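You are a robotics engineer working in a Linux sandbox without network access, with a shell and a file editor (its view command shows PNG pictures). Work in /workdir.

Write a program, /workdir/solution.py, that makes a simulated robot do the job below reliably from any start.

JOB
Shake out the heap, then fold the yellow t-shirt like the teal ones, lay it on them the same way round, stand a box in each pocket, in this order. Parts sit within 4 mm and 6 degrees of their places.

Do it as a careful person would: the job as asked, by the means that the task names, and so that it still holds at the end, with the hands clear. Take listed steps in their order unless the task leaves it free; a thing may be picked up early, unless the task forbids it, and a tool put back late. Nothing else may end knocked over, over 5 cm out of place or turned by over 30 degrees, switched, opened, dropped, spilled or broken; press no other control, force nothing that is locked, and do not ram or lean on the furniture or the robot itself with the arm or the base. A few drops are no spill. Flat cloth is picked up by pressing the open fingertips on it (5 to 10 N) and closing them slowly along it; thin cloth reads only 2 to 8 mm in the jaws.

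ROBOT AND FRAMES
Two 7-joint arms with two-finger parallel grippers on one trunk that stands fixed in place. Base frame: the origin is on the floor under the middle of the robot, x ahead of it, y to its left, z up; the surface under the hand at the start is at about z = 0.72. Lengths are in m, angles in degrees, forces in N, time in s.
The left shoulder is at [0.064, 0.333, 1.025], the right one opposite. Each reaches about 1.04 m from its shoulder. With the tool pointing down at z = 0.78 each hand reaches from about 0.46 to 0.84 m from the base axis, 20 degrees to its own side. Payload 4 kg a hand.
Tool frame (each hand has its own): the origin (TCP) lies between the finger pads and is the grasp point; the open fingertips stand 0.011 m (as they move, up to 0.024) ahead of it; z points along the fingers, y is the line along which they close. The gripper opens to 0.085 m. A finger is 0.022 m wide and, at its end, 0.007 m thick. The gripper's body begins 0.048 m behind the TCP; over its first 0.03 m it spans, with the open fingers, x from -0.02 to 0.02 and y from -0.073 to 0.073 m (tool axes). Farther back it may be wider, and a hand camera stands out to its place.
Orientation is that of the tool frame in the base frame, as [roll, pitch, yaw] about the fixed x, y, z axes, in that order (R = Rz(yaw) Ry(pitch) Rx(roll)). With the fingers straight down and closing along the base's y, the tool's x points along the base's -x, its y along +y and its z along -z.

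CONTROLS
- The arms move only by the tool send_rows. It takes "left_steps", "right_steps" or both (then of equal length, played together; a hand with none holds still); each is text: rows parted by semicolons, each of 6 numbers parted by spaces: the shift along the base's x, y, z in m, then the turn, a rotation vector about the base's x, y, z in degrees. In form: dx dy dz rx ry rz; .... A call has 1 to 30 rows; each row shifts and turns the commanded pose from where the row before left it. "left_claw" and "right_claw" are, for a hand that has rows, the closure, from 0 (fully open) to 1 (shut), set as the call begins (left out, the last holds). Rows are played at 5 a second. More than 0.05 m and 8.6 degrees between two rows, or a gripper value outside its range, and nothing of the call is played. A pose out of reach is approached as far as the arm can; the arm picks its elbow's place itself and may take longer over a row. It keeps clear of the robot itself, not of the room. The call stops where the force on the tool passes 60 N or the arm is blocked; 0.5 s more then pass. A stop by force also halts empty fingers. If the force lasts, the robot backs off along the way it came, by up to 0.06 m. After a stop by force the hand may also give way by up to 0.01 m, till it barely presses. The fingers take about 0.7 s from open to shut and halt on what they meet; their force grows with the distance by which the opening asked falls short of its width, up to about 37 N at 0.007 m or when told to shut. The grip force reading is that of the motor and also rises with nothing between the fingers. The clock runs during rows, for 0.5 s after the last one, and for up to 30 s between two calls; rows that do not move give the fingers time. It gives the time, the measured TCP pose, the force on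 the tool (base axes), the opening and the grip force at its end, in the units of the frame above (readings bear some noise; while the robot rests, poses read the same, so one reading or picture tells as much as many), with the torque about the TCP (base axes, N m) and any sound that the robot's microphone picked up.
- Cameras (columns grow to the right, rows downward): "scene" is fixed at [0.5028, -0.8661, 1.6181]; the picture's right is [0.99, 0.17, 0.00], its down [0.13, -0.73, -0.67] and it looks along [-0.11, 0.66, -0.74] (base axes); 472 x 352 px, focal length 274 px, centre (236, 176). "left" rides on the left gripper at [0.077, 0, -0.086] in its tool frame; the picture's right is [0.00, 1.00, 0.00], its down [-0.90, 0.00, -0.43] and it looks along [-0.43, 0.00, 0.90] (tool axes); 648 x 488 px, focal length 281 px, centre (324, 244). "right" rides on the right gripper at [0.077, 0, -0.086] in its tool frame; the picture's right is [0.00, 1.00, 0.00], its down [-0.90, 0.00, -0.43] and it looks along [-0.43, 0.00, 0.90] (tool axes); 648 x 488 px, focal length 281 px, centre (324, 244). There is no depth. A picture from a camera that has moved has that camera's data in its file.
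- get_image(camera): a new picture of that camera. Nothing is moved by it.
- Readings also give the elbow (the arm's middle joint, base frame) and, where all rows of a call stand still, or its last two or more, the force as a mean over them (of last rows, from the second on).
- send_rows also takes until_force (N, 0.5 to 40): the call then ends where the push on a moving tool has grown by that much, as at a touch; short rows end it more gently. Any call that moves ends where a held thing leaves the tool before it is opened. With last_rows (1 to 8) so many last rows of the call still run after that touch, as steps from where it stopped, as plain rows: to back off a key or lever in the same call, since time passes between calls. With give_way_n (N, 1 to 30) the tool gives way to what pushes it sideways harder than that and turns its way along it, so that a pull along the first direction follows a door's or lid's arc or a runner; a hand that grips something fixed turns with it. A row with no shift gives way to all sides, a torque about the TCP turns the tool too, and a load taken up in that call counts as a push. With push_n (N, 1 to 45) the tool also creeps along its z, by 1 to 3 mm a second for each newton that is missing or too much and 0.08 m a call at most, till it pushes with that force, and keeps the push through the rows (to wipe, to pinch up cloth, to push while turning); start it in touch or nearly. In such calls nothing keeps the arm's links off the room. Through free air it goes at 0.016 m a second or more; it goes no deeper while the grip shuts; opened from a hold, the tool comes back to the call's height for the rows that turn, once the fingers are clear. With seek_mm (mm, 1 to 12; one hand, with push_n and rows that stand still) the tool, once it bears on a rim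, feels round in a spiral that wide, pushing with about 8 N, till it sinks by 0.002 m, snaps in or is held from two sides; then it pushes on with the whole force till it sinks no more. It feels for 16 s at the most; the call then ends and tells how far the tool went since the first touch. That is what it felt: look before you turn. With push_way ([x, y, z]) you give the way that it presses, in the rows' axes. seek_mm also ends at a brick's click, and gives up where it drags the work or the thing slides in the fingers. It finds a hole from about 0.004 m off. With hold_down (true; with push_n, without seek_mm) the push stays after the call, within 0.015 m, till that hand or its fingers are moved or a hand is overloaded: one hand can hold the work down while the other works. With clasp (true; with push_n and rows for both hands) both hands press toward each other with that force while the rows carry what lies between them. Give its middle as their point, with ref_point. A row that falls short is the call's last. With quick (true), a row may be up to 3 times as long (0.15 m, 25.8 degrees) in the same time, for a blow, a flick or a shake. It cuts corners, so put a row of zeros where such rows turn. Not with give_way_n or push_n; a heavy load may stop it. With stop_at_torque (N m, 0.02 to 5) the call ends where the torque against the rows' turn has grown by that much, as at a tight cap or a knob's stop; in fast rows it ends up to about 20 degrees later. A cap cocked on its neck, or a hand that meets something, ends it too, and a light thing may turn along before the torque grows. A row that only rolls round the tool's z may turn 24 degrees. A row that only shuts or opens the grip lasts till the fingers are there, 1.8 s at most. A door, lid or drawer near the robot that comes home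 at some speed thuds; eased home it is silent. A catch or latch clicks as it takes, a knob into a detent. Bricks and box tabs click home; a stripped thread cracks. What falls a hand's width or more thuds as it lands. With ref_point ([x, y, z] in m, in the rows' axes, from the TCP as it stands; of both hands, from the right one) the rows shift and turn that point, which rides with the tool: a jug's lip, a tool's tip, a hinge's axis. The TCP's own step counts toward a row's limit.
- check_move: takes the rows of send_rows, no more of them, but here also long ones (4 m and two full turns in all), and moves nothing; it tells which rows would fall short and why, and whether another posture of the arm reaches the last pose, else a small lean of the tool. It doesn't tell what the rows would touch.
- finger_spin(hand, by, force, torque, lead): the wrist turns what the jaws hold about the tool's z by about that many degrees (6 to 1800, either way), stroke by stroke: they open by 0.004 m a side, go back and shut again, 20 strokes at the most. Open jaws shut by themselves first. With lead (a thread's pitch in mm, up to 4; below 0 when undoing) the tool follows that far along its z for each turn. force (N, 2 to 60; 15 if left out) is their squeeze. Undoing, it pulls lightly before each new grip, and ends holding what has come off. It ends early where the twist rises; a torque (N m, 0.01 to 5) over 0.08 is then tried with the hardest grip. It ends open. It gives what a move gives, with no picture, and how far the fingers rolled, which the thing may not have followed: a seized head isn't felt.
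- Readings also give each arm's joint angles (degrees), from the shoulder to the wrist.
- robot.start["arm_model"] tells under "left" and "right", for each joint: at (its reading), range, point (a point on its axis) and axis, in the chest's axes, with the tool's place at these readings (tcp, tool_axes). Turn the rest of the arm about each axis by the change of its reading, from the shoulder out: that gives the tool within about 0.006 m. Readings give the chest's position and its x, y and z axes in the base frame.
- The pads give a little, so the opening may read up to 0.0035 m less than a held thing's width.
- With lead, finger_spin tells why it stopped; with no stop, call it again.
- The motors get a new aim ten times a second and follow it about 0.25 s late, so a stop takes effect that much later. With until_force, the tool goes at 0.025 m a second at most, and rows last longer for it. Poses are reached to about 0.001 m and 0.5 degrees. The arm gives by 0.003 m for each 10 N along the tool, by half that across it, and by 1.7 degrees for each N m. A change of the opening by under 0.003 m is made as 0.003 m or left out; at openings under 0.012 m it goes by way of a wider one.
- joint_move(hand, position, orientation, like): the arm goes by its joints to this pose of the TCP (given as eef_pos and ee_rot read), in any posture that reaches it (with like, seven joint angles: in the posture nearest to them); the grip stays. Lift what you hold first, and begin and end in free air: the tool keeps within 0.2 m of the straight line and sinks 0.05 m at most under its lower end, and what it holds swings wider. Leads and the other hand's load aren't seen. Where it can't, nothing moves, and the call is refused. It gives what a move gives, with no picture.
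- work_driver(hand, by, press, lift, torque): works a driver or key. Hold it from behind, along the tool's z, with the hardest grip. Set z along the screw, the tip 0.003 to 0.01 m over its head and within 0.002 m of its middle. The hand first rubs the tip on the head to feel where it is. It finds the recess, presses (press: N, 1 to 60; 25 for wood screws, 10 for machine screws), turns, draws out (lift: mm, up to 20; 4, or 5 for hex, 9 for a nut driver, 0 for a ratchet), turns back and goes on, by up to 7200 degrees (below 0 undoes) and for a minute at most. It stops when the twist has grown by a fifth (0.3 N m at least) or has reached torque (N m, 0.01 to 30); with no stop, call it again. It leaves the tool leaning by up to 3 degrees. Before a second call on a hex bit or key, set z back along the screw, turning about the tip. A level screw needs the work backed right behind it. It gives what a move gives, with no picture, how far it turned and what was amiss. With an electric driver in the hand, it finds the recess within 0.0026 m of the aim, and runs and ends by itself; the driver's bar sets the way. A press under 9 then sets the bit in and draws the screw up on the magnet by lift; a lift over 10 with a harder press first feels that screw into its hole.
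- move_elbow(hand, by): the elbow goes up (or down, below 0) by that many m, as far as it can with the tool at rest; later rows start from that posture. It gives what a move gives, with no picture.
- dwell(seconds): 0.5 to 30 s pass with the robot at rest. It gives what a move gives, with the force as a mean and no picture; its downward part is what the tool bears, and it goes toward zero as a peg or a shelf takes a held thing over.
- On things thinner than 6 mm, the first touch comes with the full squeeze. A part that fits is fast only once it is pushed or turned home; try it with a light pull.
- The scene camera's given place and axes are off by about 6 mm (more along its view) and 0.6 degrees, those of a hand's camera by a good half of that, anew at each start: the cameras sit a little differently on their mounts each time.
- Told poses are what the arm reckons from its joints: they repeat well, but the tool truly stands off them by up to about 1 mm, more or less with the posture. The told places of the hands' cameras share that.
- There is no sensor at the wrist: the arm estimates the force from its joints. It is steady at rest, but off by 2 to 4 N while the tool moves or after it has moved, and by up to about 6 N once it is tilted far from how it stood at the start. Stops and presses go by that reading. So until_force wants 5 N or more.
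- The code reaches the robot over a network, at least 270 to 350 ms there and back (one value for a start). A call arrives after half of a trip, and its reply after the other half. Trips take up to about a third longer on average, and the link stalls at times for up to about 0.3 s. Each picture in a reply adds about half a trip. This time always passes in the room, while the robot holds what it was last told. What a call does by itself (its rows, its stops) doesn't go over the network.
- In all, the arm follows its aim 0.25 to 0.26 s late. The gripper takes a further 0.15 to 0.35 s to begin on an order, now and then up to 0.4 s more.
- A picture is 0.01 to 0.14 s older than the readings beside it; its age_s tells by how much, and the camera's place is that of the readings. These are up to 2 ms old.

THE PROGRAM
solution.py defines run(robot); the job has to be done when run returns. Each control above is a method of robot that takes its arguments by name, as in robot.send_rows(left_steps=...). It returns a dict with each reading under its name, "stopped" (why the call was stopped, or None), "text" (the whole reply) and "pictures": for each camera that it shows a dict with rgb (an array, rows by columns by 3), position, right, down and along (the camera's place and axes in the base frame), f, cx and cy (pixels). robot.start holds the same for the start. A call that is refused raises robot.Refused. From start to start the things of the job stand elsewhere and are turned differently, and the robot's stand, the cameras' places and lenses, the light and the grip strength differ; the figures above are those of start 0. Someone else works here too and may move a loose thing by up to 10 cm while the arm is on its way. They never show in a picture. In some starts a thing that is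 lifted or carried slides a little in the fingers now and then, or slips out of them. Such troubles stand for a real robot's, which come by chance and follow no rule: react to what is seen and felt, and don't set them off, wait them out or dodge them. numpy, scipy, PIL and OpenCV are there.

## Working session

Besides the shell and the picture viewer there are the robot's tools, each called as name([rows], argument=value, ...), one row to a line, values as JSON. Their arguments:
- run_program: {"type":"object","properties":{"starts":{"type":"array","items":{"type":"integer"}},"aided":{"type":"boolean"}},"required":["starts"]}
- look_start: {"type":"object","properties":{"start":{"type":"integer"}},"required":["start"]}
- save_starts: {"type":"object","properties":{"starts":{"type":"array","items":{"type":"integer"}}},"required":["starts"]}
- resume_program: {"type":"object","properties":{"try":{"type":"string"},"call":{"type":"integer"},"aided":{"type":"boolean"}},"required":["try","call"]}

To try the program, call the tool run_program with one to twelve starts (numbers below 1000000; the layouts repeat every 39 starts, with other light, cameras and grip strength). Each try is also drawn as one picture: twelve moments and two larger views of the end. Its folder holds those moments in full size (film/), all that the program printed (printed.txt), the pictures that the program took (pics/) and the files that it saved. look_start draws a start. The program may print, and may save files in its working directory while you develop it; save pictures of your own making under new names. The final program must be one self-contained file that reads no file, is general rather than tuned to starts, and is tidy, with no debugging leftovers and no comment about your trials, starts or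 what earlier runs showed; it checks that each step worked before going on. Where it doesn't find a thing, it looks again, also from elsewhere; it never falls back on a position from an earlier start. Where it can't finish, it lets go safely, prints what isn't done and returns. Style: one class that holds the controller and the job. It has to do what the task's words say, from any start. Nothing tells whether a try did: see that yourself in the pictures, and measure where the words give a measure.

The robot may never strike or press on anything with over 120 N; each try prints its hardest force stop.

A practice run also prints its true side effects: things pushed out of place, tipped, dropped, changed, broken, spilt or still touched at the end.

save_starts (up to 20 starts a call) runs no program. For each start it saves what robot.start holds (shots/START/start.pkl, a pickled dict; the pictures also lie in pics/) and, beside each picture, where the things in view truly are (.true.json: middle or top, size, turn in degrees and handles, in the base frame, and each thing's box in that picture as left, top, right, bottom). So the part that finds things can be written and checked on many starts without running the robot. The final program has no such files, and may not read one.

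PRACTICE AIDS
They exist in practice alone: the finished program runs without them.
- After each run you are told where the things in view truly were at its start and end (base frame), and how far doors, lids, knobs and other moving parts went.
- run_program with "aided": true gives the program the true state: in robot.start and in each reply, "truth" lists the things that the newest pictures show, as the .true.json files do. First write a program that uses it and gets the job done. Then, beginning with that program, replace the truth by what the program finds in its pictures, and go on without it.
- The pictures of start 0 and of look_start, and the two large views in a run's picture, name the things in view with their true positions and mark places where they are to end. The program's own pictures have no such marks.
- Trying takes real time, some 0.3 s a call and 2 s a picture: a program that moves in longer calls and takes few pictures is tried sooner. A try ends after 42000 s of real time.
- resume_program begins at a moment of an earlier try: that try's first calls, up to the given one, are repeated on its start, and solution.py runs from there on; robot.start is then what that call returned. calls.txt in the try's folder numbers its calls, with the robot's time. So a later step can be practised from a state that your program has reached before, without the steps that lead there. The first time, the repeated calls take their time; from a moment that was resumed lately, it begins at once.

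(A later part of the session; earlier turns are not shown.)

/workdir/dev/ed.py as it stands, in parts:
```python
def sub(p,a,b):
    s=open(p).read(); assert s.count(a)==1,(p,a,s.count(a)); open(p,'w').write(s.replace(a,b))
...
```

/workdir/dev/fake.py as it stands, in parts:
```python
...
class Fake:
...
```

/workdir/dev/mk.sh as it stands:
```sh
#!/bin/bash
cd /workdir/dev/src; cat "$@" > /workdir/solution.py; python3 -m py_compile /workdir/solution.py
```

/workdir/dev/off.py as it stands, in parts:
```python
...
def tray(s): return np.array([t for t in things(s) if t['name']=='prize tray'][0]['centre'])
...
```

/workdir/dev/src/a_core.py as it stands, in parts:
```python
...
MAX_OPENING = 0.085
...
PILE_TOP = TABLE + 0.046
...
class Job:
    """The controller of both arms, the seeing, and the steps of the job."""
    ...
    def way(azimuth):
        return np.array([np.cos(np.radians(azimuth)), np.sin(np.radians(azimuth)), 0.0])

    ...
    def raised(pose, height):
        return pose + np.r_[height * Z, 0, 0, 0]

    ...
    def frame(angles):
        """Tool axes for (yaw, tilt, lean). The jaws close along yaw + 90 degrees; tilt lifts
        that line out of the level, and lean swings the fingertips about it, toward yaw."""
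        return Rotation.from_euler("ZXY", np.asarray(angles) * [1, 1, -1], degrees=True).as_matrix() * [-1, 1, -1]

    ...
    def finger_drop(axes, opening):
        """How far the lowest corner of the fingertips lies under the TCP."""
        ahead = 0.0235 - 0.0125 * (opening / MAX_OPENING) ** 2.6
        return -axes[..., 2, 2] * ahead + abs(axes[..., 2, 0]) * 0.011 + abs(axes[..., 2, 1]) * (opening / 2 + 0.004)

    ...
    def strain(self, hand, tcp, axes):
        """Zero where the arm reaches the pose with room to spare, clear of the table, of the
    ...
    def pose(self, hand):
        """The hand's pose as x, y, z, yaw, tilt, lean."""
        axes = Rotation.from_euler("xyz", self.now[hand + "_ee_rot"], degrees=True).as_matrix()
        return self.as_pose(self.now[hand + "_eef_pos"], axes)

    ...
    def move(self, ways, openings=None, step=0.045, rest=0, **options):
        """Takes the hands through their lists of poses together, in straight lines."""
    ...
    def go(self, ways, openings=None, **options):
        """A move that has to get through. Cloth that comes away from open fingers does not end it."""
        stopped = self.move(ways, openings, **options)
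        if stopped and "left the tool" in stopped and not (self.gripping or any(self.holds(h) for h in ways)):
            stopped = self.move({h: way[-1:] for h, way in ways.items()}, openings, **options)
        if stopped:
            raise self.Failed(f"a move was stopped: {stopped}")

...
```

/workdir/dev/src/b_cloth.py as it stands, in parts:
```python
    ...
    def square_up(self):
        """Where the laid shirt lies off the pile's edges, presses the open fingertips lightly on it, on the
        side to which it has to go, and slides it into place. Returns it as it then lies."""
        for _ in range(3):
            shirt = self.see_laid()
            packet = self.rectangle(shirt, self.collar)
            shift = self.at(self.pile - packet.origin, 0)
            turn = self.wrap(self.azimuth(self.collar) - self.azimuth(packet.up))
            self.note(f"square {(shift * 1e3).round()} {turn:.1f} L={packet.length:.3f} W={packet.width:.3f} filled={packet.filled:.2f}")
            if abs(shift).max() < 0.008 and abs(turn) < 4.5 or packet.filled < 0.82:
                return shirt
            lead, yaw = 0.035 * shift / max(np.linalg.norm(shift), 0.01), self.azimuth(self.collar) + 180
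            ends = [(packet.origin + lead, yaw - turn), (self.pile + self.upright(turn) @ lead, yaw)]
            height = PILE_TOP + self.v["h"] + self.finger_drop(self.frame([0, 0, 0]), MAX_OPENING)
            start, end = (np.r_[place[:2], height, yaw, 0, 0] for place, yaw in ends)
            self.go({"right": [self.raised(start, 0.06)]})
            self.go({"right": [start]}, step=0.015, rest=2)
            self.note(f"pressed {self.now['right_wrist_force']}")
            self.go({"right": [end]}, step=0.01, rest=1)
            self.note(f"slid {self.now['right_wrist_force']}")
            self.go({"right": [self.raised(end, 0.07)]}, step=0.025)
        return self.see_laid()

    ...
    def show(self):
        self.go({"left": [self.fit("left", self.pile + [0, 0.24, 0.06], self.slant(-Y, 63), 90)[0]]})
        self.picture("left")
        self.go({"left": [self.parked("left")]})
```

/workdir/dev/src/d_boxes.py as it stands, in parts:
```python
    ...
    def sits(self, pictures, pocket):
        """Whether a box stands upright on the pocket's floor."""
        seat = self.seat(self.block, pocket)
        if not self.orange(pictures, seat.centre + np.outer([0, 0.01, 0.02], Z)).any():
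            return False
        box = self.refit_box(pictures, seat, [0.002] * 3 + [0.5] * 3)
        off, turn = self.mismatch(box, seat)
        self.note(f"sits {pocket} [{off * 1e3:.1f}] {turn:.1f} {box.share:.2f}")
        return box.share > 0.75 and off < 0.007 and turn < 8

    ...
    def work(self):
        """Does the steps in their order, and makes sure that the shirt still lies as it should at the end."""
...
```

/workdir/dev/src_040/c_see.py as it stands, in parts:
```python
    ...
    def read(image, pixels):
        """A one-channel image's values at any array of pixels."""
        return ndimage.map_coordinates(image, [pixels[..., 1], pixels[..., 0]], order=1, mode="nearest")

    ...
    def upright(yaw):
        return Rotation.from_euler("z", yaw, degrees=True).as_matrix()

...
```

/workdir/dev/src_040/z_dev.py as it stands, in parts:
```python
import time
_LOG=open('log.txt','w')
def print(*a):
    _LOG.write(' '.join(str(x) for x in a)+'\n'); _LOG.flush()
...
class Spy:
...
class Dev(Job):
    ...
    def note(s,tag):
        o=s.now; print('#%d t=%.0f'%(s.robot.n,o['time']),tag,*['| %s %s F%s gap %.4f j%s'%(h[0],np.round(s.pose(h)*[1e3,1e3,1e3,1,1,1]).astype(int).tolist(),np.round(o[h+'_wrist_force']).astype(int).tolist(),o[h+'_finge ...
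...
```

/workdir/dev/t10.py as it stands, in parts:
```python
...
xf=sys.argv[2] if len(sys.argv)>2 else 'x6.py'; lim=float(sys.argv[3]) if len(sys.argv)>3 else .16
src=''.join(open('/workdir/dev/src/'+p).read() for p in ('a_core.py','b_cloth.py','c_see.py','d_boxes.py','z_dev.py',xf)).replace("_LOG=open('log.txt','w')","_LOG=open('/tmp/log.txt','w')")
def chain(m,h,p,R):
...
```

```bash
cd /workdir/dev; python3 - <<'E'
from ed import *
sub(D,'box.share > 0.75 and off','box.share > 0.7 and off')
E
cat > src/x14.py <<'E'
class Off(Dev):
    def find_pile(s,near,d):
        Job.find_pile(s,near,d)
        if d<.5:
            s.true=s.pile.copy(),s.collar.copy(); o=np.r_[s.g.uniform(-.02,.04),s.g.uniform(-.03,.03),0]; t=s.g.uniform(-10,10)
            s.pile=s.pile+o; s.collar=s.upright(t)@s.collar; print('OFFSET',(o*1e3).round(),round(t))
    def square_up(s):
        s.pile,s.collar=s.true; print('H',s.v['h']); sh=Job.square_up(s); s.show()
        s.v['h']=round(.021-s.v['h'],4); print('H',s.v['h'])
        o=.02*s.way(s.g.uniform(0,360)); t=s.g.uniform(-8,8); print('OFFSET',(o*1e3).round(),round(t))
        z=PILE_TOP+s.v['h']+s.finger_drop(s.frame([0,0,0]),MAX_OPENING); a=np.r_[(s.pile+o)[:2],z,180,0,0]; b=a+np.r_[o,t,0,0]
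        s.go({'right':[s.raised(a,.06)]}); s.go({'right':[a]},step=.015); s.go({'right':[b]},step=.01); s.go({'right':[s.raised(b,.07)]},step=.025)
        return Job.square_up(s)
    def see_laid(s):
        try: return Job.see_laid(s)
        finally: print('  TRUE',*[(np.round(np.array(t['centre'][:2])*1e3).astype(int).tolist(),t['yaw']) for t in s.robot.truth if 'teal' in t['name'] or t['name']=='prize tray'])
def run(robot):
    j=Off(Spy(robot)); j.g=np.random.default_rng(int(abs(sum(robot.start['left_eef_pos']))*1e5)); j.v=dict(turns=6,rounds=0,h=float(j.g.choice([.006,.009,.012,.015])))
    print('real',time.time()); j.work(); j.note('end'); print('real',time.time())
E
python3 t10.py 18,28 x6.py .135 | cut -c1-200; ./mk.sh a_core.py b_cloth.py c_see.py d_boxes.py z_dev.py x14.py
cat > t31.py <<'E'
from fake import *
src=open('/workdir/solution.py').read().replace("open('log.txt','w')","open('/tmp/log.txt','w')")
for s in range(39):
    m=types.ModuleType('m'); exec(compile(src,'src','exec'),m.__dict__); r=Fake(s); r.m=m; J=r.J=m.Job(r); t=tray(s); J.collar=m.X; J.pile=np.array([t[0]+.055,t[1],m.PILE_TOP])
    P=np.array([J.pile+[x,y,z] for x in(-.04,.04) for y in(-.04,.04) for z in(.02,.09)]); A=np.tile(J.frame([180,0,0]),(8,1,1))
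    st=J.strain('right',P,A).max()
    if st>0: print(s,t[:2],st)
# dry run of the slide
J=m.Off(m.Spy(r)); J.robot.truth=[]; J.g=np.random.default_rng(0); J.v=dict(h=.009); J.collar=m.X; J.pile=np.array([t[0]+.055,t[1],m.PILE_TOP]); J.true=J.pile,J.collar; J.area=np.array([.5,.15,.72]); m.print=print
J.picture=lambda c:0; J.stand=lambda ps:J.move({h:[p] for h,p in ps.items()},dict.fromkeys(ps,.085)); J.note=lambda t:print(t,J.pose('right').round(3)); J.now['right_wrist_force']=0
out=J.pile+[.03,.01,.013]+np.array([(a,b,0) for a in(-.1,.1) for b in(-.09,.09)])@J.upright(10).T
J.patch=lambda *a,**k:NS(outline=out,centre=out.mean(0),area=.034); J.square_up(); print(r.bad)
E
python3 t31.py | cut -c1-160 | head -12
```

```text
shift -0.056
18
   [ 0.56 -0.28]
   diag hem lay_by_hem/hang/carry row 14/30 clear 0.130 Lf Rf
   j2 17 [('hem', 'shake', 'l', -15), ('hem', 'carry', 'l', -14), ('diag hem', 'shake', 'l', -12), ('diag hem', 'carry', 'l', -11)]
28
   [ 0.51 -0.28]
   j2 25 [('hem', 'carry', 'l', -22), ('hem', 'shake', 'l', -22), ('diag hem', 'carry', 'l', -20), ('diag hem', 'shake', 'l', -20)]
H 0.009
  TRUE
square [-30. -10.   0.] -10.0 L=0.200 W=0.180 filled=0.94 [   0.505   -0.28     1.094 -180.       0.      -1.   ]
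pressed [0.0, 0.0, 0.0] [   0.512   -0.281    0.786 -170.      -0.       0.   ]
slid [0.0, 0.0, 0.0] [   0.48    -0.285    0.786 -180.      -0.       0.   ]
  TRUE
square [-30. -10.   0.] -10.0 L=0.200 W=0.180 filled=0.94 [   0.505   -0.28     1.093 -180.      -0.      -1.   ]
pressed [0.0, 0.0, 0.0] [   0.512   -0.281    0.786 -170.      -0.       0.   ]
slid [0.0, 0.0, 0.0] [  0.48   -0.285   0.786 180.     -0.      0.   ]
  TRUE
square [-30. -10.   0.] -10.0 L=0.200 W=0.180 filled=0.94 [   0.505   -0.28     1.093 -180.      -0.      -1.   ]
pressed [0.0, 0.0, 0.0] [   0.512   -0.281    0.786 -170.      -0.       0.   ]
```

run_program(starts=[213,214,217,218,220,222,223,224,225,228,230,231], aided=true)

```text
start 213: the program ran to its end; ended at 380 s after 158 calls; force stops 0; side effects: none; picture: runs/041_start213/film.png
truly, at the start (base frame, m): yellow t-shirt middle [0.817, 0.534, 0.752], its own corners (two of the hem, then the upper outer ends) [[0.799, 0.457, 0.721], [0.812, 0.529, 0.721], [0.926, 0.554, 0.721], [0.728, 0.503, 0.721]], the middle of its top edge [0.863, 0.609, 0.725], 21% lying open; wafer cube box middle [0.39, -0.463, 0.757], turned -47.0 degrees; wafer cube box middle [0.49, -0.475, 0.757], turned -90.0 degrees; wafer cube box middle [0.546, -0.58, 0.737], turned -13.0 degrees; wafer cube box middle [0.544, -0.452, 0.757], turned 87.0 degrees; wafer cube box middle [0.638, -0.492, 0.757], turned -153.0 degrees; cubes board middle [0.55, -0.475, 0.723], turned -90.0 degrees; prize tray middle [0.56, -0.28, 0.733], turned -90.0 degrees; folded teal t-shirt middle [0.617, -0.278, 0.755], turned -90.0 degrees; folded teal t-shirt middle [0.62, -0.282, 0.734], turned -90.0 degrees; left full carton flap middle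 [0.634, -0.805, 1.122], turned to 243.0 degrees (shut 0.0, open 190.0); strawberry wafer multipack middle [0.901, -0.506, 0.977], turned 87.0 degrees
truly, at the end (base frame, m): yellow t-shirt middle [0.601, -0.297, 0.777], its own corners (two of the hem, then the upper outer ends) [[0.725, -0.285, 0.777], [0.708, -0.338, 0.787], [0.58, -0.369, 0.781], [0.587, -0.28, 0.77]], the middle of its top edge [0.697, -0.299, 0.779], 27% lying open; wafer cube box middle [0.39, -0.463, 0.757], turned -47.0 degrees; wafer cube box middle [0.49, -0.475, 0.757], turned -90.0 degrees; wafer cube box middle [0.546, -0.58, 0.737], turned -13.0 degrees; wafer cube box middle [0.544, -0.452, 0.757], turned 87.0 degrees; wafer cube box middle [0.638, -0.492, 0.757], turned -153.0 degrees; barcode reader middle [0.44, 0.54, 0.742], turned -30.0 degrees; folded teal t-shirt middle [0.617, -0.278, 0.755], turned -90.0 degrees; prize tray middle [0.56, -0.28, 0.733], turned -90.0 degrees; folded teal t-shirt middle [0.62, -0.282, 0.734], turned -90.0 degrees; near empty carton flap middle [0.879, -0.185, 1.004], turned to 212.0 degrees (shut 0.0, open 190.0); orange wafer pack middle [0.452, 0.738, 0.752], turned 3.0 degrees; chocolate wafer pack middle [0.45, 0.74, 0.731], turned -2.0 degrees; cubes board middle [0.55, -0.475, 0.723], turned -90.0 degrees; strawberry wafer pack middle [0.62, 0.685, 0.731], turned -86.0 degrees; strawberry wafer multipack middle [0.901, -0.506, 0.977], turned 87.0 degrees
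truly, parts that move: left full carton flap turns from 0 (shut) to 190 (open) degrees: 243 at the start, 243 to 243 on the way, 243 at the end; near empty carton flap turns from 0 (shut) to 190 (open) degrees: 212 at the start, 212 to 212 on the way, 212 at the end; barcode reader clear key slides from 0 (shut) to 2 (open) mm: -0 at the start, -0 to -0 on the way, -0 at the end; barcode reader power key slides from 0 (shut) to 2 (open) mm: -0 at the start, -0 to -0 on the way, -0 at the end; cardboard liner flap turns from 0 (shut) to 93 (open) degrees: 93 at the start, 93 to 93 on the way, 93 at the end

start 214: the program ran to its end; ended at 404 s after 160 calls; force stops 0; side effects: none; picture: runs/041_start214/film.png
truly, at the start (base frame, m): yellow t-shirt middle [0.749, 0.586, 0.752], its own corners (two of the hem, then the upper outer ends) [[0.766, 0.509, 0.721], [0.747, 0.579, 0.721], [0.84, 0.65, 0.721], [0.681, 0.521, 0.721]], the middle of its top edge [0.76, 0.673, 0.725], 21% lying open; wafer cube box middle [0.369, -0.439, 0.757], turned -1.0 degrees; wafer cube box middle [0.458, -0.437, 0.757], turned -91.0 degrees; wafer cube box middle [0.524, -0.438, 0.757], turned -89.0 degrees; wafer cube box middle [0.582, -0.415, 0.757], turned -82.0 degrees; wafer cube box middle [0.64, -0.483, 0.757], turned -93.0 degrees; cubes board middle [0.518, -0.438, 0.723], turned -91.0 degrees; folded teal t-shirt middle [0.567, -0.228, 0.755], turned -90.0 degrees; folded teal t-shirt middle [0.57, -0.232, 0.734], turned -90.0 degrees; strawberry wafer multipack middle [0.851, -0.456, 0.977], turned 87.0 degrees; prize tray middle [0.51, -0.23, 0.733], turned -90.0 degrees; pandan wafer multipack middle [0.851, -0.459, 0.889], turned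 87.0 degrees; near empty carton flap middle [0.829, -0.135, 1.004], turned to 212.0 degrees (shut 0.0, open 190.0)
truly, at the end (base frame, m): yellow t-shirt middle [0.56, -0.223, 0.777], its own corners (two of the hem, then the upper outer ends) [[0.68, -0.144, 0.766], [0.693, -0.215, 0.78], [0.559, -0.277, 0.776], [0.547, -0.213, 0.771]], the middle of its top edge [0.638, -0.248, 0.776], 29% lying open; wafer cube box middle [0.369, -0.439, 0.757], turned -1.0 degrees; wafer cube box middle [0.458, -0.437, 0.757], turned -91.0 degrees; wafer cube box middle [0.524, -0.438, 0.757], turned -89.0 degrees; wafer cube box middle [0.582, -0.415, 0.757], turned -82.0 degrees; wafer cube box middle [0.64, -0.483, 0.757], turned -93.0 degrees; near empty carton flap middle [0.829, -0.135, 1.004], turned to 212.0 degrees (shut 0.0, open 190.0); barcode reader middle [0.39, 0.59, 0.742], turned -30.0 degrees; folded teal t-shirt middle [0.567, -0.229, 0.755], turned -90.0 degrees; folded teal t-shirt middle [0.57, -0.232, 0.734], turned -90.0 degrees; prize tray middle [0.51, -0.23, 0.733], turned -90.0 degrees; orange wafer pack middle [0.402, 0.788, 0.752], turned 3.0 degrees; chocolate wafer pack middle [0.4, 0.79, 0.731], turned -2.0 degrees; strawberry wafer pack middle [0.57, 0.735, 0.731], turned -86.0 degrees; strawberry wafer multipack middle [0.851, -0.456, 0.977], turned 87.0 degrees; cubes board middle [0.518, -0.438, 0.723], turned -91.0 degrees
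truly, parts that move: near empty carton flap turns from 0 (shut) to 190 (open) degrees: 212 at the start, 212 to 212 on the way, 212 at the end; barcode reader clear key slides from 0 (shut) to 2 (open) mm: -0 at the start, -0 to -0 on the way, -0 at the end; barcode reader power key slides from 0 (shut) to 2 (open) mm: -0 at the start, -0 to -0 on the way, -0 at the end; cardboard liner flap turns from 0 (shut) to 93 (open) degrees: 93 at the start, 93 to 93 on the way, 93 at the end

start 217: the program ran to its end; ended at 427 s after 163 calls; force stops 0; side effects: none; picture: runs/041_start217/film.png
truly, at the start (base frame, m): yellow t-shirt middle [0.81, 0.563, 0.752], its own corners (two of the hem, then the upper outer ends) [[0.815, 0.483, 0.721], [0.806, 0.556, 0.721], [0.908, 0.614, 0.721], [0.733, 0.507, 0.721]], the middle of its top edge [0.832, 0.647, 0.725], 21% lying open; wafer cube box middle [0.385, -0.445, 0.757], turned -15.0 degrees; wafer cube box middle [0.639, -0.436, 0.757], turned -177.0 degrees; wafer cube box middle [0.519, -0.456, 0.757], turned -47.0 degrees; wafer cube box middle [0.407, -0.521, 0.757], turned 142.0 degrees; wafer cube box middle [0.709, -0.522, 0.757], turned 12.0 degrees; cubes board middle [0.55, -0.475, 0.723], turned -90.0 degrees; prize tray middle [0.56, -0.28, 0.733], turned -90.0 degrees; folded teal t-shirt middle [0.617, -0.278, 0.755], turned -90.0 degrees; folded teal t-shirt middle [0.62, -0.282, 0.734], turned -90.0 degrees; left full carton flap middle [0.634, -0.805, 1.122], turned to 243.0 degrees (shut 0.0, open 190.0)
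truly, at the end (base frame, m): yellow t-shirt middle [0.607, -0.252, 0.777], its own corners (two of the hem, then the upper outer ends) [[0.711, -0.174, 0.772], [0.704, -0.294, 0.774], [0.585, -0.282, 0.776], [0.58, -0.178, 0.755]], the middle of its top edge [0.711, -0.271, 0.798], 26% lying open; wafer cube box middle [0.385, -0.445, 0.757], turned -15.0 degrees; wafer cube box middle [0.639, -0.436, 0.757], turned -177.0 degrees; wafer cube box middle [0.519, -0.456, 0.757], turned -47.0 degrees; wafer cube box middle [0.407, -0.521, 0.757], turned 142.0 degrees; wafer cube box middle [0.709, -0.522, 0.757], turned 12.0 degrees; barcode reader middle [0.44, 0.54, 0.742], turned -30.0 degrees; folded teal t-shirt middle [0.617, -0.278, 0.755], turned -90.0 degrees; prize tray middle [0.56, -0.28, 0.733], turned -90.0 degrees; folded teal t-shirt middle [0.62, -0.282, 0.734], turned -90.0 degrees; near empty carton flap middle [0.879, -0.184, 1.004], turned to 212.0 degrees (shut 0.0, open 190.0); orange wafer pack middle [0.452, 0.738, 0.752], turned 3.0 degrees; chocolate wafer pack middle [0.45, 0.74, 0.731], turned -2.0 degrees; cubes board middle [0.55, -0.475, 0.723], turned -90.0 degrees; strawberry wafer pack middle [0.62, 0.685, 0.731], turned -86.0 degrees; strawberry wafer multipack middle [0.901, -0.506, 0.977], turned 87.0 degrees
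truly, parts that move: left full carton flap turns from 0 (shut) to 190 (open) degrees: 243 at the start, 243 to 243 on the way, 243 at the end; near empty carton flap turns from 0 (shut) to 190 (open) degrees: 212 at the start, 212 to 212 on the way, 212 at the end; barcode reader clear key slides from 0 (shut) to 2 (open) mm: -0 at the start, -0 to -0 on the way, -0 at the end; barcode reader power key slides from 0 (shut) to 2 (open) mm: -0 at the start, -0 to -0 on the way, -0 at the end; cardboard liner flap turns from 0 (shut) to 93 (open) degrees: 93 at the start, 93 to 93 on the way, 93 at the end

start 218: the program ran to its end; ended at 272 s after 98 calls; force stops 0; side effects: none; picture: runs/041_start218/film.png
truly, at the start (base frame, m): yellow t-shirt middle [0.747, 0.576, 0.752], its own corners (two of the hem, then the upper outer ends) [[0.76, 0.497, 0.721], [0.744, 0.569, 0.721], [0.839, 0.635, 0.721], [0.676, 0.513, 0.721]], the middle of its top edge [0.76, 0.662, 0.725], 20% lying open; wafer cube box middle [0.493, -0.401, 0.757], turned -95.0 degrees; wafer cube box middle [0.342, -0.415, 0.757], turned 32.0 degrees; wafer cube box middle [0.511, -0.48, 0.757], turned 179.0 degrees; wafer cube box middle [0.6, -0.412, 0.757], turned 14.0 degrees; wafer cube box middle [0.664, -0.468, 0.757], turned -178.0 degrees; cubes board middle [0.501, -0.432, 0.723], turned -89.0 degrees; strawberry wafer multipack middle [0.851, -0.456, 0.977], turned 87.0 degrees; pandan wafer multipack middle [0.851, -0.459, 0.889], turned 87.0 degrees; folded teal t-shirt middle [0.567, -0.228, 0.755], turned -90.0 degrees; folded teal t-shirt middle [0.57, -0.232, 0.734], turned -90.0 degrees; pandan wafer multipack middle [0.838, -0.671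, 0.889], turned 87.0 degrees; prize tray middle [0.51, -0.23, 0.733], turned -90.0 degrees; near empty carton flap middle [0.829, -0.135, 1.004], turned to 212.0 degrees (shut 0.0, open 190.0)
truly, at the end (base frame, m): yellow t-shirt middle [0.458, 0.174, 0.723], its own corners (two of the hem, then the upper outer ends) [[0.405, 0.439, 0.722], [0.599, 0.333, 0.756], [0.593, -0.007, 0.725], [0.259, 0.151, 0.65]], the middle of its top edge [0.409, -0.005, 0.722], 79% lying open; wafer cube box middle [0.493, -0.401, 0.757], turned -95.0 degrees; wafer cube box middle [0.342, -0.415, 0.757], turned 32.0 degrees; wafer cube box middle [0.511, -0.48, 0.757], turned 179.0 degrees; wafer cube box middle [0.6, -0.412, 0.757], turned 14.0 degrees; wafer cube box middle [0.664, -0.468, 0.757], turned -178.0 degrees; barcode reader power key middle [0.38, 0.612, 0.763], slid to -0.0 (shut 0.0, open 0.002); barcode reader clear key middle [0.366, 0.588, 0.763], slid to -0.0 (shut 0.0, open 0.002); near empty carton flap middle [0.829, -0.135, 1.004], turned to 212.0 degrees (shut 0.0, open 190.0); barcode reader middle [0.39, 0.59, 0.742], turned -30.0 degrees; folded teal t-shirt middle [0.567, -0.228, 0.755], turned -90.0 degrees; folded teal t-shirt middle [0.57, -0.232, 0.734], turned -90.0 degrees; prize tray middle [0.51, -0.23, 0.733], turned -90.0 degrees; orange wafer pack middle [0.402, 0.788, 0.752], turned 3.0 degrees; chocolate wafer pack middle [0.4, 0.79, 0.731], turned -2.0 degrees; strawberry wafer pack middle [0.57, 0.735, 0.731], turned -86.0 degrees
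truly, parts that move: near empty carton flap turns from 0 (shut) to 190 (open) degrees: 212 at the start, 212 to 212 on the way, 212 at the end; barcode reader clear key slides from 0 (shut) to 2 (open) mm: -0 at the start, -0 to -0 on the way, -0 at the end; barcode reader power key slides from 0 (shut) to 2 (open) mm: -0 at the start, -0 to -0 on the way, -0 at the end

start 220: the program ran to its end; ended at 414 s after 160 calls; force stops 0; side effects: none; picture: runs/041_start220/film.png
truly, at the start (base frame, m): yellow t-shirt middle [0.751, 0.5, 0.752], its own corners (two of the hem, then the upper outer ends) [[0.741, 0.422, 0.721], [0.746, 0.494, 0.721], [0.856, 0.531, 0.721], [0.665, 0.46, 0.721]], the middle of its top edge [0.788, 0.579, 0.725], 21% lying open; wafer cube box middle [0.353, -0.501, 0.757], turned -39.0 degrees; wafer cube box middle [0.42, -0.57, 0.757], turned 135.0 degrees; wafer cube box middle [0.654, -0.52, 0.757], turned 174.0 degrees; wafer cube box middle [0.559, -0.535, 0.757], turned -96.0 degrees; wafer cube box middle [0.63, -0.585, 0.757], turned 77.0 degrees; cubes board middle [0.487, -0.531, 0.723], turned -94.0 degrees; left full carton flap middle [0.584, -0.855, 1.122], turned to 243.0 degrees (shut 0.0, open 190.0); folded teal t-shirt middle [0.567, -0.328, 0.755], turned -90.0 degrees; prize tray middle [0.51, -0.33, 0.733], turned -90.0 degrees; folded teal t-shirt middle [0.57, -0.332, 0.734], turned -90.0 degrees; strawberry wafer multipack middle [0.851, -0.556, 0.977], turned 87.0 degrees; near empty carton flap middle [0.829, -0.235, 1.004], turned to 212.0 degrees (shut 0.0, open 190.0); pandan wafer multipack middle [0.851, -0.559, 0.889], turned 87.0 degrees
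truly, at the end (base frame, m): yellow t-shirt middle [0.564, -0.325, 0.777], its own corners (two of the hem, then the upper outer ends) [[0.686, -0.265, 0.783], [0.673, -0.349, 0.786], [0.576, -0.352, 0.781], [0.572, -0.266, 0.777]], the middle of its top edge [0.651, -0.331, 0.78], 28% lying open; wafer cube box middle [0.353, -0.501, 0.757], turned -39.0 degrees; wafer cube box middle [0.42, -0.57, 0.757], turned 135.0 degrees; wafer cube box middle [0.654, -0.52, 0.757], turned 174.0 degrees; wafer cube box middle [0.559, -0.535, 0.757], turned -96.0 degrees; wafer cube box middle [0.63, -0.585, 0.757], turned 77.0 degrees; near empty carton flap middle [0.829, -0.235, 1.004], turned to 212.0 degrees (shut 0.0, open 190.0); barcode reader middle [0.39, 0.49, 0.742], turned -30.0 degrees; folded teal t-shirt middle [0.567, -0.329, 0.755], turned -90.0 degrees; orange wafer pack middle [0.402, 0.688, 0.752], turned 3.0 degrees; folded teal t-shirt middle [0.57, -0.332, 0.734], turned -90.0 degrees; prize tray middle [0.51, -0.33, 0.733], turned -90.0 degrees; chocolate wafer pack middle [0.4, 0.69, 0.731], turned -2.0 degrees; strawberry wafer pack middle [0.57, 0.635, 0.731], turned -86.0 degrees; strawberry wafer multipack middle [0.851, -0.556, 0.977], turned 87.0 degrees; cubes board middle [0.487, -0.531, 0.723], turned -94.0 degrees
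truly, parts that move: left full carton flap turns from 0 (shut) to 190 (open) degrees: 243 at the start, 243 to 243 on the way, 243 at the end; near empty carton flap turns from 0 (shut) to 190 (open) degrees: 212 at the start, 212 to 212 on the way, 212 at the end; barcode reader clear key slides from 0 (shut) to 2 (open) mm: -0 at the start, -0 to -0 on the way, -0 at the end; barcode reader power key slides from 0 (shut) to 2 (open) mm: -0 at the start, -0 to -0 on the way, -0 at the end; cardboard liner flap turns from 0 (shut) to 93 (open) degrees: 93 at the start, 93 to 93 on the way, 93 at the end

start 222: the program ran to its end; ended at 789 s after 357 calls; force stops 0; side effects: none; picture: runs/041_start222/film.png
truly, at the start (base frame, m): yellow t-shirt middle [0.74, 0.522, 0.752], its own corners (two of the hem, then the upper outer ends) [[0.748, 0.443, 0.721], [0.737, 0.515, 0.721], [0.836, 0.577, 0.721], [0.665, 0.464, 0.721]], the middle of its top edge [0.759, 0.608, 0.725], 21% lying open; wafer cube box middle [0.373, -0.514, 0.757], turned 22.0 degrees; wafer cube box middle [0.447, -0.507, 0.757], turned 69.0 degrees; wafer cube box middle [0.514, -0.494, 0.757], turned -20.0 degrees; wafer cube box middle [0.571, -0.503, 0.757], turned -99.0 degrees; wafer cube box middle [0.563, -0.57, 0.754], turned 179.0 degrees; cubes board middle [0.499, -0.494, 0.723], turned -97.0 degrees; near empty carton flap middle [0.829, -0.185, 1.004], turned to 212.0 degrees (shut 0.0, open 190.0); pandan wafer multipack middle [0.851, -0.509, 0.889], turned 87.0 degrees; folded teal t-shirt middle [0.567, -0.278, 0.755], turned -90.0 degrees; pandan wafer multipack middle [0.838, -0.721, 0.889], turned 87.0 degrees; folded teal t-shirt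 middle [0.57, -0.282, 0.734], turned -90.0 degrees; prize tray middle [0.51, -0.28, 0.733], turned -90.0 degrees
truly, at the end (base frame, m): yellow t-shirt middle [0.562, -0.275, 0.778], its own corners (two of the hem, then the upper outer ends) [[0.675, -0.239, 0.786], [0.67, -0.325, 0.779], [0.554, -0.287, 0.777], [0.542, -0.203, 0.775]], the middle of its top edge [0.659, -0.28, 0.782], 27% lying open; wafer cube box middle [0.348, -0.2, 0.755], turned 91.0 degrees; wafer cube box middle [0.404, -0.241, 0.755], turned 92.0 degrees; wafer cube box middle [0.348, -0.28, 0.755], turned 90.0 degrees; wafer cube box middle [0.348, -0.36, 0.755], turned -90.0 degrees; wafer cube box middle [0.404, -0.32, 0.755], turned -91.0 degrees; near empty carton flap middle [0.829, -0.185, 1.004], turned to 212.0 degrees (shut 0.0, open 190.0); barcode reader middle [0.39, 0.54, 0.742], turned -30.0 degrees; folded teal t-shirt middle [0.567, -0.279, 0.755], turned -90.0 degrees; folded teal t-shirt middle [0.571, -0.282, 0.734], turned -90.0 degrees; orange wafer pack middle [0.402, 0.738, 0.752], turned 3.0 degrees; prize tray middle [0.51, -0.28, 0.733], turned -90.0 degrees; chocolate wafer pack middle [0.4, 0.74, 0.731], turned -2.0 degrees; strawberry wafer pack middle [0.57, 0.685, 0.731], turned -86.0 degrees; cubes board middle [0.499, -0.494, 0.723], turned -97.0 degrees
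truly, parts that move: near empty carton flap turns from 0 (shut) to 190 (open) degrees: 212 at the start, 212 to 212 on the way, 212 at the end; barcode reader power key slides from 0 (shut) to 2 (open) mm: -0 at the start, -0 to -0 on the way, -0 at the end; barcode reader clear key slides from 0 (shut) to 2 (open) mm: -0 at the start, -0 to -0 on the way, -0 at the end; cardboard liner flap turns from 0 (shut) to 93 (open) degrees: 93 at the start, 93 to 93 on the way, 93 at the end

start 223: the program ran to its end; ended at 419 s after 159 calls; force stops 0; side effects: none; picture: runs/041_start223/film.png
truly, at the start (base frame, m): yellow t-shirt middle [0.766, 0.524, 0.752], its own corners (two of the hem, then the upper outer ends) [[0.8, 0.452, 0.721], [0.766, 0.517, 0.721], [0.84, 0.606, 0.721], [0.715, 0.445, 0.721]], the middle of its top edge [0.757, 0.611, 0.725], 21% lying open; wafer cube box middle [0.374, -0.475, 0.757], turned -92.0 degrees; wafer cube box middle [0.44, -0.507, 0.757], turned 176.0 degrees; wafer cube box middle [0.506, -0.475, 0.757], turned -88.0 degrees; wafer cube box middle [0.651, -0.449, 0.757], turned -121.0 degrees; wafer cube box middle [0.663, -0.516, 0.757], turned 3.0 degrees; cubes board middle [0.5, -0.475, 0.723], turned -90.0 degrees; folded teal t-shirt middle [0.567, -0.278, 0.755], turned -90.0 degrees; folded teal t-shirt middle [0.57, -0.282, 0.734], turned -90.0 degrees; prize tray middle [0.51, -0.28, 0.733], turned -90.0 degrees; pandan wafer multipack middle [0.851, -0.509, 0.889], turned 87.0 degrees; left full carton flap middle [0.584, -0.805, 1.122], turned to 243.0 degrees (shut 0.0, open 190.0); near empty carton flap middle [0.829, -0.185, 1.004], turned to 212.0 degrees (shut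 0.0, open 190.0)
truly, at the end (base frame, m): yellow t-shirt middle [0.551, -0.288, 0.779], its own corners (two of the hem, then the upper outer ends) [[0.652, -0.248, 0.78], [0.645, -0.316, 0.783], [0.548, -0.303, 0.776], [0.479, -0.203, 0.777]], the middle of its top edge [0.644, -0.289, 0.772], 26% lying open; wafer cube box middle [0.374, -0.475, 0.757], turned -92.0 degrees; wafer cube box middle [0.44, -0.507, 0.757], turned 176.0 degrees; wafer cube box middle [0.506, -0.475, 0.757], turned -88.0 degrees; wafer cube box middle [0.651, -0.449, 0.757], turned -121.0 degrees; wafer cube box middle [0.663, -0.516, 0.757], turned 3.0 degrees; barcode reader middle [0.39, 0.54, 0.742], turned -30.0 degrees; near empty carton flap middle [0.829, -0.185, 1.004], turned to 212.0 degrees (shut 0.0, open 190.0); folded teal t-shirt middle [0.567, -0.278, 0.755], turned -90.0 degrees; folded teal t-shirt middle [0.57, -0.282, 0.734], turned -90.0 degrees; orange wafer pack middle [0.402, 0.738, 0.752], turned 3.0 degrees; prize tray middle [0.51, -0.28, 0.733], turned -90.0 degrees; chocolate wafer pack middle [0.4, 0.74, 0.731], turned -2.0 degrees; strawberry wafer pack middle [0.57, 0.685, 0.731], turned -86.0 degrees; cubes board middle [0.5, -0.475, 0.723], turned -90.0 degrees
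truly, parts that move: left full carton flap turns from 0 (shut) to 190 (open) degrees: 243 at the start, 243 to 243 on the way, 243 at the end; near empty carton flap turns from 0 (shut) to 190 (open) degrees: 212 at the start, 212 to 212 on the way, 212 at the end; barcode reader clear key slides from 0 (shut) to 2 (open) mm: -0 at the start, -0 to -0 on the way, -0 at the end; barcode reader power key slides from 0 (shut) to 2 (open) mm: -0 at the start, -0 to -0 on the way, -0 at the end; cardboard liner flap turns from 0 (shut) to 93 (open) degrees: 93 at the start, 93 to 93 on the way, 93 at the end

start 224: the program ran to its end; ended at 748 s after 344 calls; force stops 0; side effects: none; picture: runs/041_start224/film.png
truly, at the start (base frame, m): yellow t-shirt middle [0.789, 0.609, 0.752], its own corners (two of the hem, then the upper outer ends) [[0.777, 0.53, 0.721], [0.784, 0.603, 0.721], [0.895, 0.638, 0.721], [0.702, 0.57, 0.721]], the middle of its top edge [0.828, 0.687, 0.725], 21% lying open; wafer cube box middle [0.322, -0.434, 0.756], turned -120.0 degrees; wafer cube box middle [0.411, -0.437, 0.757], turned -93.0 degrees; wafer cube box middle [0.508, -0.425, 0.757], turned -87.0 degrees; wafer cube box middle [0.567, -0.418, 0.757], turned 114.0 degrees; wafer cube box middle [0.662, -0.427, 0.757], turned -136.0 degrees; prize tray middle [0.51, -0.23, 0.733], turned -90.0 degrees; folded teal t-shirt middle [0.567, -0.228, 0.755], turned -90.0 degrees; cubes board middle [0.502, -0.425, 0.723], turned -89.0 degrees; near empty carton flap middle [0.829, -0.135, 1.004], turned to 212.0 degrees (shut 0.0, open 190.0); folded teal t-shirt middle [0.57, -0.232, 0.734], turned -90.0 degrees; left full carton flap middle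 [0.584, -0.755, 1.122], turned to 243.0 degrees (shut 0.0, open 190.0)
truly, at the end (base frame, m): yellow t-shirt middle [0.563, -0.229, 0.778], its own corners (two of the hem, then the upper outer ends) [[0.676, -0.208, 0.783], [0.651, -0.262, 0.78], [0.551, -0.241, 0.776], [0.559, -0.144, 0.769]], the middle of its top edge [0.661, -0.23, 0.779], 27% lying open; wafer cube box middle [0.349, -0.15, 0.755], turned -90.0 degrees; wafer cube box middle [0.406, -0.191, 0.755], turned -89.0 degrees; wafer cube box middle [0.406, -0.271, 0.755], turned -89.0 degrees; wafer cube box middle [0.349, -0.231, 0.755], turned 91.0 degrees; wafer cube box middle [0.348, -0.311, 0.755], turned 90.0 degrees; near empty carton flap middle [0.829, -0.135, 1.004], turned to 212.0 degrees (shut 0.0, open 190.0); barcode reader middle [0.39, 0.59, 0.742], turned -30.0 degrees; folded teal t-shirt middle [0.569, -0.228, 0.755], turned -90.0 degrees; folded teal t-shirt middle [0.572, -0.232, 0.734], turned -90.0 degrees; prize tray middle [0.512, -0.23, 0.733], turned -90.0 degrees; orange wafer pack middle [0.402, 0.788, 0.752], turned 3.0 degrees; chocolate wafer pack middle [0.4, 0.79, 0.731], turned -2.0 degrees; strawberry wafer pack middle [0.57, 0.735, 0.731], turned -86.0 degrees; strawberry wafer multipack middle [0.851, -0.456, 0.977], turned 87.0 degrees; cubes board middle [0.502, -0.425, 0.723], turned -89.0 degrees
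truly, parts that move: near empty carton flap turns from 0 (shut) to 190 (open) degrees: 212 at the start, 212 to 212 on the way, 212 at the end; left full carton flap turns from 0 (shut) to 190 (open) degrees: 243 at the start, 243 to 243 on the way, 243 at the end; barcode reader clear key slides from 0 (shut) to 2 (open) mm: -0 at the start, -0 to -0 on the way, -0 at the end; barcode reader power key slides from 0 (shut) to 2 (open) mm: -0 at the start, -0 to -0 on the way, -0 at the end; cardboard liner flap turns from 0 (shut) to 93 (open) degrees: 93 at the start, 93 to 93 on the way, 93 at the end

start 225: the program ran to its end; ended at 410 s after 162 calls; force stops 0; side effects: none; picture: runs/041_start225/film.png
truly, at the start (base frame, m): yellow t-shirt middle [0.692, 0.518, 0.752], its own corners (two of the hem, then the upper outer ends) [[0.696, 0.439, 0.721], [0.688, 0.511, 0.721], [0.79, 0.568, 0.721], [0.615, 0.463, 0.721]], the middle of its top edge [0.714, 0.602, 0.725], 21% lying open; wafer cube box middle [0.306, -0.55, 0.757], turned -19.0 degrees; wafer cube box middle [0.39, -0.525, 0.757], turned -90.0 degrees; wafer cube box middle [0.479, -0.511, 0.757], turned -65.0 degrees; wafer cube box middle [0.55, -0.501, 0.757], turned 55.0 degrees; wafer cube box middle [0.43, -0.631, 0.737], turned 0.0 degrees; cubes board middle [0.45, -0.525, 0.723], turned -90.0 degrees; near empty carton flap middle [0.779, -0.234, 1.004], turned to 212.0 degrees (shut 0.0, open 190.0); strawberry wafer multipack middle [0.801, -0.556, 0.977], turned 87.0 degrees; pandan wafer multipack middle [0.801, -0.558, 0.889], turned 87.0 degrees; folded teal t-shirt middle [0.517, -0.328, 0.755], turned -90.0 degrees; folded teal t-shirt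 middle [0.52, -0.332, 0.734], turned -90.0 degrees; prize tray middle [0.46, -0.33, 0.733], turned -90.0 degrees; pandan wafer multipack middle [0.788, -0.77, 0.889], turned 87.0 degrees; strawberry wafer multipack middle [0.867, -0.558, 0.977], turned 87.0 degrees
truly, at the end (base frame, m): yellow t-shirt middle [0.512, -0.307, 0.775], its own corners (two of the hem, then the upper outer ends) [[0.622, -0.234, 0.771], [0.622, -0.339, 0.777], [0.524, -0.349, 0.776], [0.442, -0.224, 0.765]], the middle of its top edge [0.611, -0.314, 0.773], 29% lying open; wafer cube box middle [0.306, -0.55, 0.757], turned -19.0 degrees; wafer cube box middle [0.39, -0.525, 0.757], turned -90.0 degrees; wafer cube box middle [0.479, -0.511, 0.757], turned -65.0 degrees; wafer cube box middle [0.55, -0.501, 0.757], turned 55.0 degrees; wafer cube box middle [0.43, -0.631, 0.737], turned 0.0 degrees; near empty carton flap middle [0.779, -0.234, 1.004], turned to 212.0 degrees (shut 0.0, open 190.0); folded teal t-shirt middle [0.517, -0.328, 0.755], turned -90.0 degrees; barcode reader middle [0.34, 0.49, 0.742], turned -30.0 degrees; orange wafer pack middle [0.352, 0.688, 0.752], turned 3.0 degrees; folded teal t-shirt middle [0.52, -0.332, 0.734], turned -90.0 degrees; strawberry wafer pack middle [0.52, 0.635, 0.731], turned -86.0 degrees; chocolate wafer pack middle [0.35, 0.69, 0.731], turned -2.0 degrees; prize tray middle [0.46, -0.33, 0.733], turned -90.0 degrees; strawberry wafer multipack middle [0.801, -0.556, 0.977], turned 87.0 degrees; cubes board middle [0.45, -0.525, 0.723], turned -90.0 degrees
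truly, parts that move: near empty carton flap turns from 0 (shut) to 190 (open) degrees: 212 at the start, 212 to 212 on the way, 212 at the end; barcode reader clear key slides from 0 (shut) to 2 (open) mm: -0 at the start, -0 to -0 on the way, -0 at the end; barcode reader power key slides from 0 (shut) to 2 (open) mm: -0 at the start, -0 to -0 on the way, -0 at the end; cardboard liner flap turns from 0 (shut) to 93 (open) degrees: 93 at the start, 93 to 93 on the way, 93 at the end

start 228: the program ran to its end; ended at 407 s after 160 calls; force stops 0; side effects: none; picture: runs/041_start228/film.png
truly, at the start (base frame, m): yellow t-shirt middle [0.776, 0.581, 0.752], its own corners (two of the hem, then the upper outer ends) [[0.8, 0.506, 0.721], [0.775, 0.574, 0.721], [0.86, 0.654, 0.721], [0.715, 0.509, 0.721]], the middle of its top edge [0.778, 0.669, 0.725], 21% lying open; wafer cube box middle [0.329, -0.441, 0.755], turned 54.0 degrees; wafer cube box middle [0.45, -0.437, 0.757], turned -90.0 degrees; wafer cube box middle [0.521, -0.408, 0.757], turned -93.0 degrees; wafer cube box middle [0.558, -0.479, 0.757], turned -158.0 degrees; wafer cube box middle [0.67, -0.444, 0.757], turned 147.0 degrees; cubes board middle [0.51, -0.437, 0.723], turned -90.0 degrees; strawberry wafer multipack middle [0.851, -0.456, 0.977], turned 87.0 degrees; pandan wafer multipack middle [0.851, -0.459, 0.889], turned 87.0 degrees; folded teal t-shirt middle [0.567, -0.228, 0.755], turned -90.0 degrees; folded teal t-shirt middle [0.57, -0.232, 0.734], turned -90.0 degrees; pandan wafer multipack middle [0.838, -0.671, 0.889], turned 87.0 degrees; prize tray middle [0.51, -0.23, 0.733], turned -90.0 degrees; strawberry wafer multipack middle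 [0.917, -0.458, 0.977], turned 87.0 degrees; near empty carton flap middle [0.829, -0.135, 1.004], turned to 212.0 degrees (shut 0.0, open 190.0)
truly, at the end (base frame, m): yellow t-shirt middle [0.564, -0.224, 0.777], its own corners (two of the hem, then the upper outer ends) [[0.679, -0.185, 0.786], [0.683, -0.284, 0.781], [0.563, -0.265, 0.77], [0.56, -0.153, 0.775]], the middle of its top edge [0.65, -0.202, 0.774], 30% lying open; wafer cube box middle [0.329, -0.441, 0.755], turned 54.0 degrees; wafer cube box middle [0.45, -0.437, 0.757], turned -90.0 degrees; wafer cube box middle [0.521, -0.408, 0.757], turned -93.0 degrees; wafer cube box middle [0.558, -0.479, 0.757], turned -158.0 degrees; wafer cube box middle [0.67, -0.444, 0.757], turned 147.0 degrees; barcode reader middle [0.39, 0.59, 0.742], turned -30.0 degrees; near empty carton flap middle [0.829, -0.135, 1.004], turned to 212.0 degrees (shut 0.0, open 190.0); folded teal t-shirt middle [0.567, -0.228, 0.755], turned -90.0 degrees; folded teal t-shirt middle [0.57, -0.232, 0.734], turned -90.0 degrees; prize tray middle [0.51, -0.23, 0.733], turned -90.0 degrees; orange wafer pack middle [0.402, 0.788, 0.752], turned 3.0 degrees; chocolate wafer pack middle [0.4, 0.79, 0.731], turned -2.0 degrees; strawberry wafer pack middle [0.57, 0.735, 0.731], turned -86.0 degrees; strawberry wafer multipack middle [0.851, -0.456, 0.977], turned 87.0 degrees; cubes board middle [0.51, -0.437, 0.723], turned -90.0 degrees
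truly, parts that move: near empty carton flap turns from 0 (shut) to 190 (open) degrees: 212 at the start, 212 to 212 on the way, 212 at the end; barcode reader clear key slides from 0 (shut) to 2 (open) mm: -0 at the start, -0 to -0 on the way, -0 at the end; barcode reader power key slides from 0 (shut) to 2 (open) mm: -0 at the start, -0 to -0 on the way, -0 at the end; cardboard liner flap turns from 0 (shut) to 93 (open) degrees: 93 at the start, 93 to 93 on the way, 93 at the end

start 230: the program ran to its end; ended at 894 s after 382 calls; force stops 0; side effects: none; picture: runs/041_start230/film.png
truly, at the start (base frame, m): yellow t-shirt middle [0.701, 0.558, 0.752], its own corners (two of the hem, then the upper outer ends) [[0.708, 0.478, 0.721], [0.698, 0.551, 0.721], [0.798, 0.61, 0.721], [0.626, 0.5, 0.721]], the middle of its top edge [0.721, 0.642, 0.725], 20% lying open; wafer cube box middle [0.287, -0.512, 0.757], turned 139.0 degrees; wafer cube box middle [0.438, -0.447, 0.757], turned 140.0 degrees; wafer cube box middle [0.455, -0.518, 0.757], turned 93.0 degrees; wafer cube box middle [0.518, -0.449, 0.757], turned 125.0 degrees; wafer cube box middle [0.632, -0.521, 0.755], turned -179.0 degrees; strawberry wafer multipack middle [0.801, -0.506, 0.977], turned 87.0 degrees; cubes board middle [0.45, -0.475, 0.723], turned -90.0 degrees; folded teal t-shirt middle [0.517, -0.278, 0.755], turned -90.0 degrees; pandan wafer multipack middle [0.801, -0.509, 0.889], turned 87.0 degrees; folded teal t-shirt middle [0.52, -0.282, 0.734], turned -90.0 degrees; prize tray middle [0.46, -0.28, 0.733], turned -90.0 degrees; strawberry wafer multipack middle [0.867, -0.508, 0.977], turned 87.0 degrees; near empty carton flap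 middle [0.779, -0.185, 1.004], turned to 212.0 degrees (shut 0.0, open 190.0); left full carton flap middle [0.534, -0.805, 1.122], turned to 243.0 degrees (shut 0.0, open 190.0); pandan wafer multipack middle [0.788, -0.72, 0.889], turned 87.0 degrees
truly, at the end (base frame, m): yellow t-shirt middle [0.516, -0.283, 0.778], its own corners (two of the hem, then the upper outer ends) [[0.621, -0.24, 0.779], [0.616, -0.313, 0.784], [0.503, -0.322, 0.779], [0.498, -0.224, 0.775]], the middle of its top edge [0.621, -0.284, 0.776], 27% lying open; wafer cube box middle [0.297, -0.2, 0.755], turned 90.0 degrees; wafer cube box middle [0.354, -0.239, 0.755], turned 91.0 degrees; wafer cube box middle [0.298, -0.279, 0.755], turned 90.0 degrees; wafer cube box middle [0.354, -0.319, 0.755], turned 90.0 degrees; wafer cube box middle [0.297, -0.359, 0.755], turned -90.0 degrees; near empty carton flap middle [0.779, -0.185, 1.004], turned to 212.0 degrees (shut 0.0, open 190.0); barcode reader power key middle [0.33, 0.562, 0.763], slid to -0.0 (shut 0.0, open 0.002); folded teal t-shirt middle [0.517, -0.278, 0.755], turned -90.0 degrees; barcode reader middle [0.34, 0.54, 0.742], turned -30.0 degrees; folded teal t-shirt middle [0.52, -0.282, 0.734], turned -90.0 degrees; orange wafer pack middle [0.352, 0.738, 0.752], turned 3.0 degrees; prize tray middle [0.46, -0.28, 0.733], turned -90.0 degrees; strawberry wafer pack middle [0.52, 0.685, 0.731], turned -86.0 degrees; chocolate wafer pack middle [0.35, 0.74, 0.731], turned -2.0 degrees; strawberry wafer multipack middle [0.801, -0.506, 0.977], turned 87.0 degrees
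truly, parts that move: near empty carton flap turns from 0 (shut) to 190 (open) degrees: 212 at the start, 212 to 212 on the way, 212 at the end; left full carton flap turns from 0 (shut) to 190 (open) degrees: 243 at the start, 243 to 243 on the way, 243 at the end; barcode reader power key slides from 0 (shut) to 2 (open) mm: -0 at the start, -0 to -0 on the way, -0 at the end; barcode reader clear key slides from 0 (shut) to 2 (open) mm: -0 at the start, -0 to -0 on the way, -0 at the end; cardboard liner flap turns from 0 (shut) to 93 (open) degrees: 93 at the start, 93 to 93 on the way, 93 at the end

start 231: the program ran to its end; ended at 394 s after 160 calls; force stops 0; side effects: none; picture: runs/041_start231/film.png
truly, at the start (base frame, m): yellow t-shirt middle [0.746, 0.461, 0.752], its own corners (two of the hem, then the upper outer ends) [[0.744, 0.381, 0.721], [0.742, 0.454, 0.721], [0.849, 0.502, 0.721], [0.665, 0.412, 0.721]], the middle of its top edge [0.776, 0.543, 0.725], 20% lying open; wafer cube box middle [0.322, -0.52, 0.757], turned -91.0 degrees; wafer cube box middle [0.433, -0.525, 0.757], turned -160.0 degrees; wafer cube box middle [0.5, -0.583, 0.757], turned -171.0 degrees; wafer cube box middle [0.561, -0.537, 0.757], turned -92.0 degrees; wafer cube box middle [0.668, -0.516, 0.756], turned 54.0 degrees; left full carton flap middle [0.584, -0.855, 1.122], turned to 243.0 degrees (shut 0.0, open 190.0); cubes board middle [0.489, -0.537, 0.723], turned -90.0 degrees; pandan wafer multipack middle [0.851, -0.559, 0.889], turned 87.0 degrees; prize tray middle [0.51, -0.33, 0.733], turned -90.0 degrees; folded teal t-shirt middle [0.567, -0.328, 0.755], turned -90.0 degrees; pandan wafer multipack middle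 [0.838, -0.771, 0.889], turned 87.0 degrees
truly, at the end (base frame, m): yellow t-shirt middle [0.568, -0.333, 0.778], its own corners (two of the hem, then the upper outer ends) [[0.7, -0.294, 0.77], [0.676, -0.366, 0.786], [0.584, -0.39, 0.777], [0.575, -0.326, 0.777]], the middle of its top edge [0.643, -0.328, 0.776], 27% lying open; wafer cube box middle [0.322, -0.52, 0.757], turned -91.0 degrees; wafer cube box middle [0.433, -0.525, 0.757], turned -160.0 degrees; wafer cube box middle [0.5, -0.583, 0.757], turned -171.0 degrees; wafer cube box middle [0.561, -0.537, 0.757], turned -92.0 degrees; wafer cube box middle [0.668, -0.516, 0.756], turned 54.0 degrees; near empty carton flap middle [0.829, -0.235, 1.004], turned to 212.0 degrees (shut 0.0, open 190.0); barcode reader middle [0.39, 0.49, 0.742], turned -30.0 degrees; folded teal t-shirt middle [0.567, -0.328, 0.755], turned -90.0 degrees; orange wafer pack middle [0.402, 0.688, 0.752], turned 3.0 degrees; folded teal t-shirt middle [0.57, -0.332, 0.734], turned -90.0 degrees; prize tray middle [0.51, -0.33, 0.733], turned -90.0 degrees; chocolate wafer pack middle [0.4, 0.69, 0.731], turned -2.0 degrees; strawberry wafer pack middle [0.57, 0.635, 0.731], turned -86.0 degrees; cubes board middle [0.489, -0.537, 0.723], turned -90.0 degrees
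truly, parts that move: left full carton flap turns from 0 (shut) to 190 (open) degrees: 243 at the start, 243 to 243 on the way, 243 at the end; near empty carton flap turns from 0 (shut) to 190 (open) degrees: 212 at the start, 212 to 212 on the way, 212 at the end; barcode reader clear key slides from 0 (shut) to 2 (open) mm: -0 at the start, -0 to -0 on the way, -0 at the end; barcode reader power key slides from 0 (shut) to 2 (open) mm: -0 at the start, -0 to -0 on the way, -0 at the end
```

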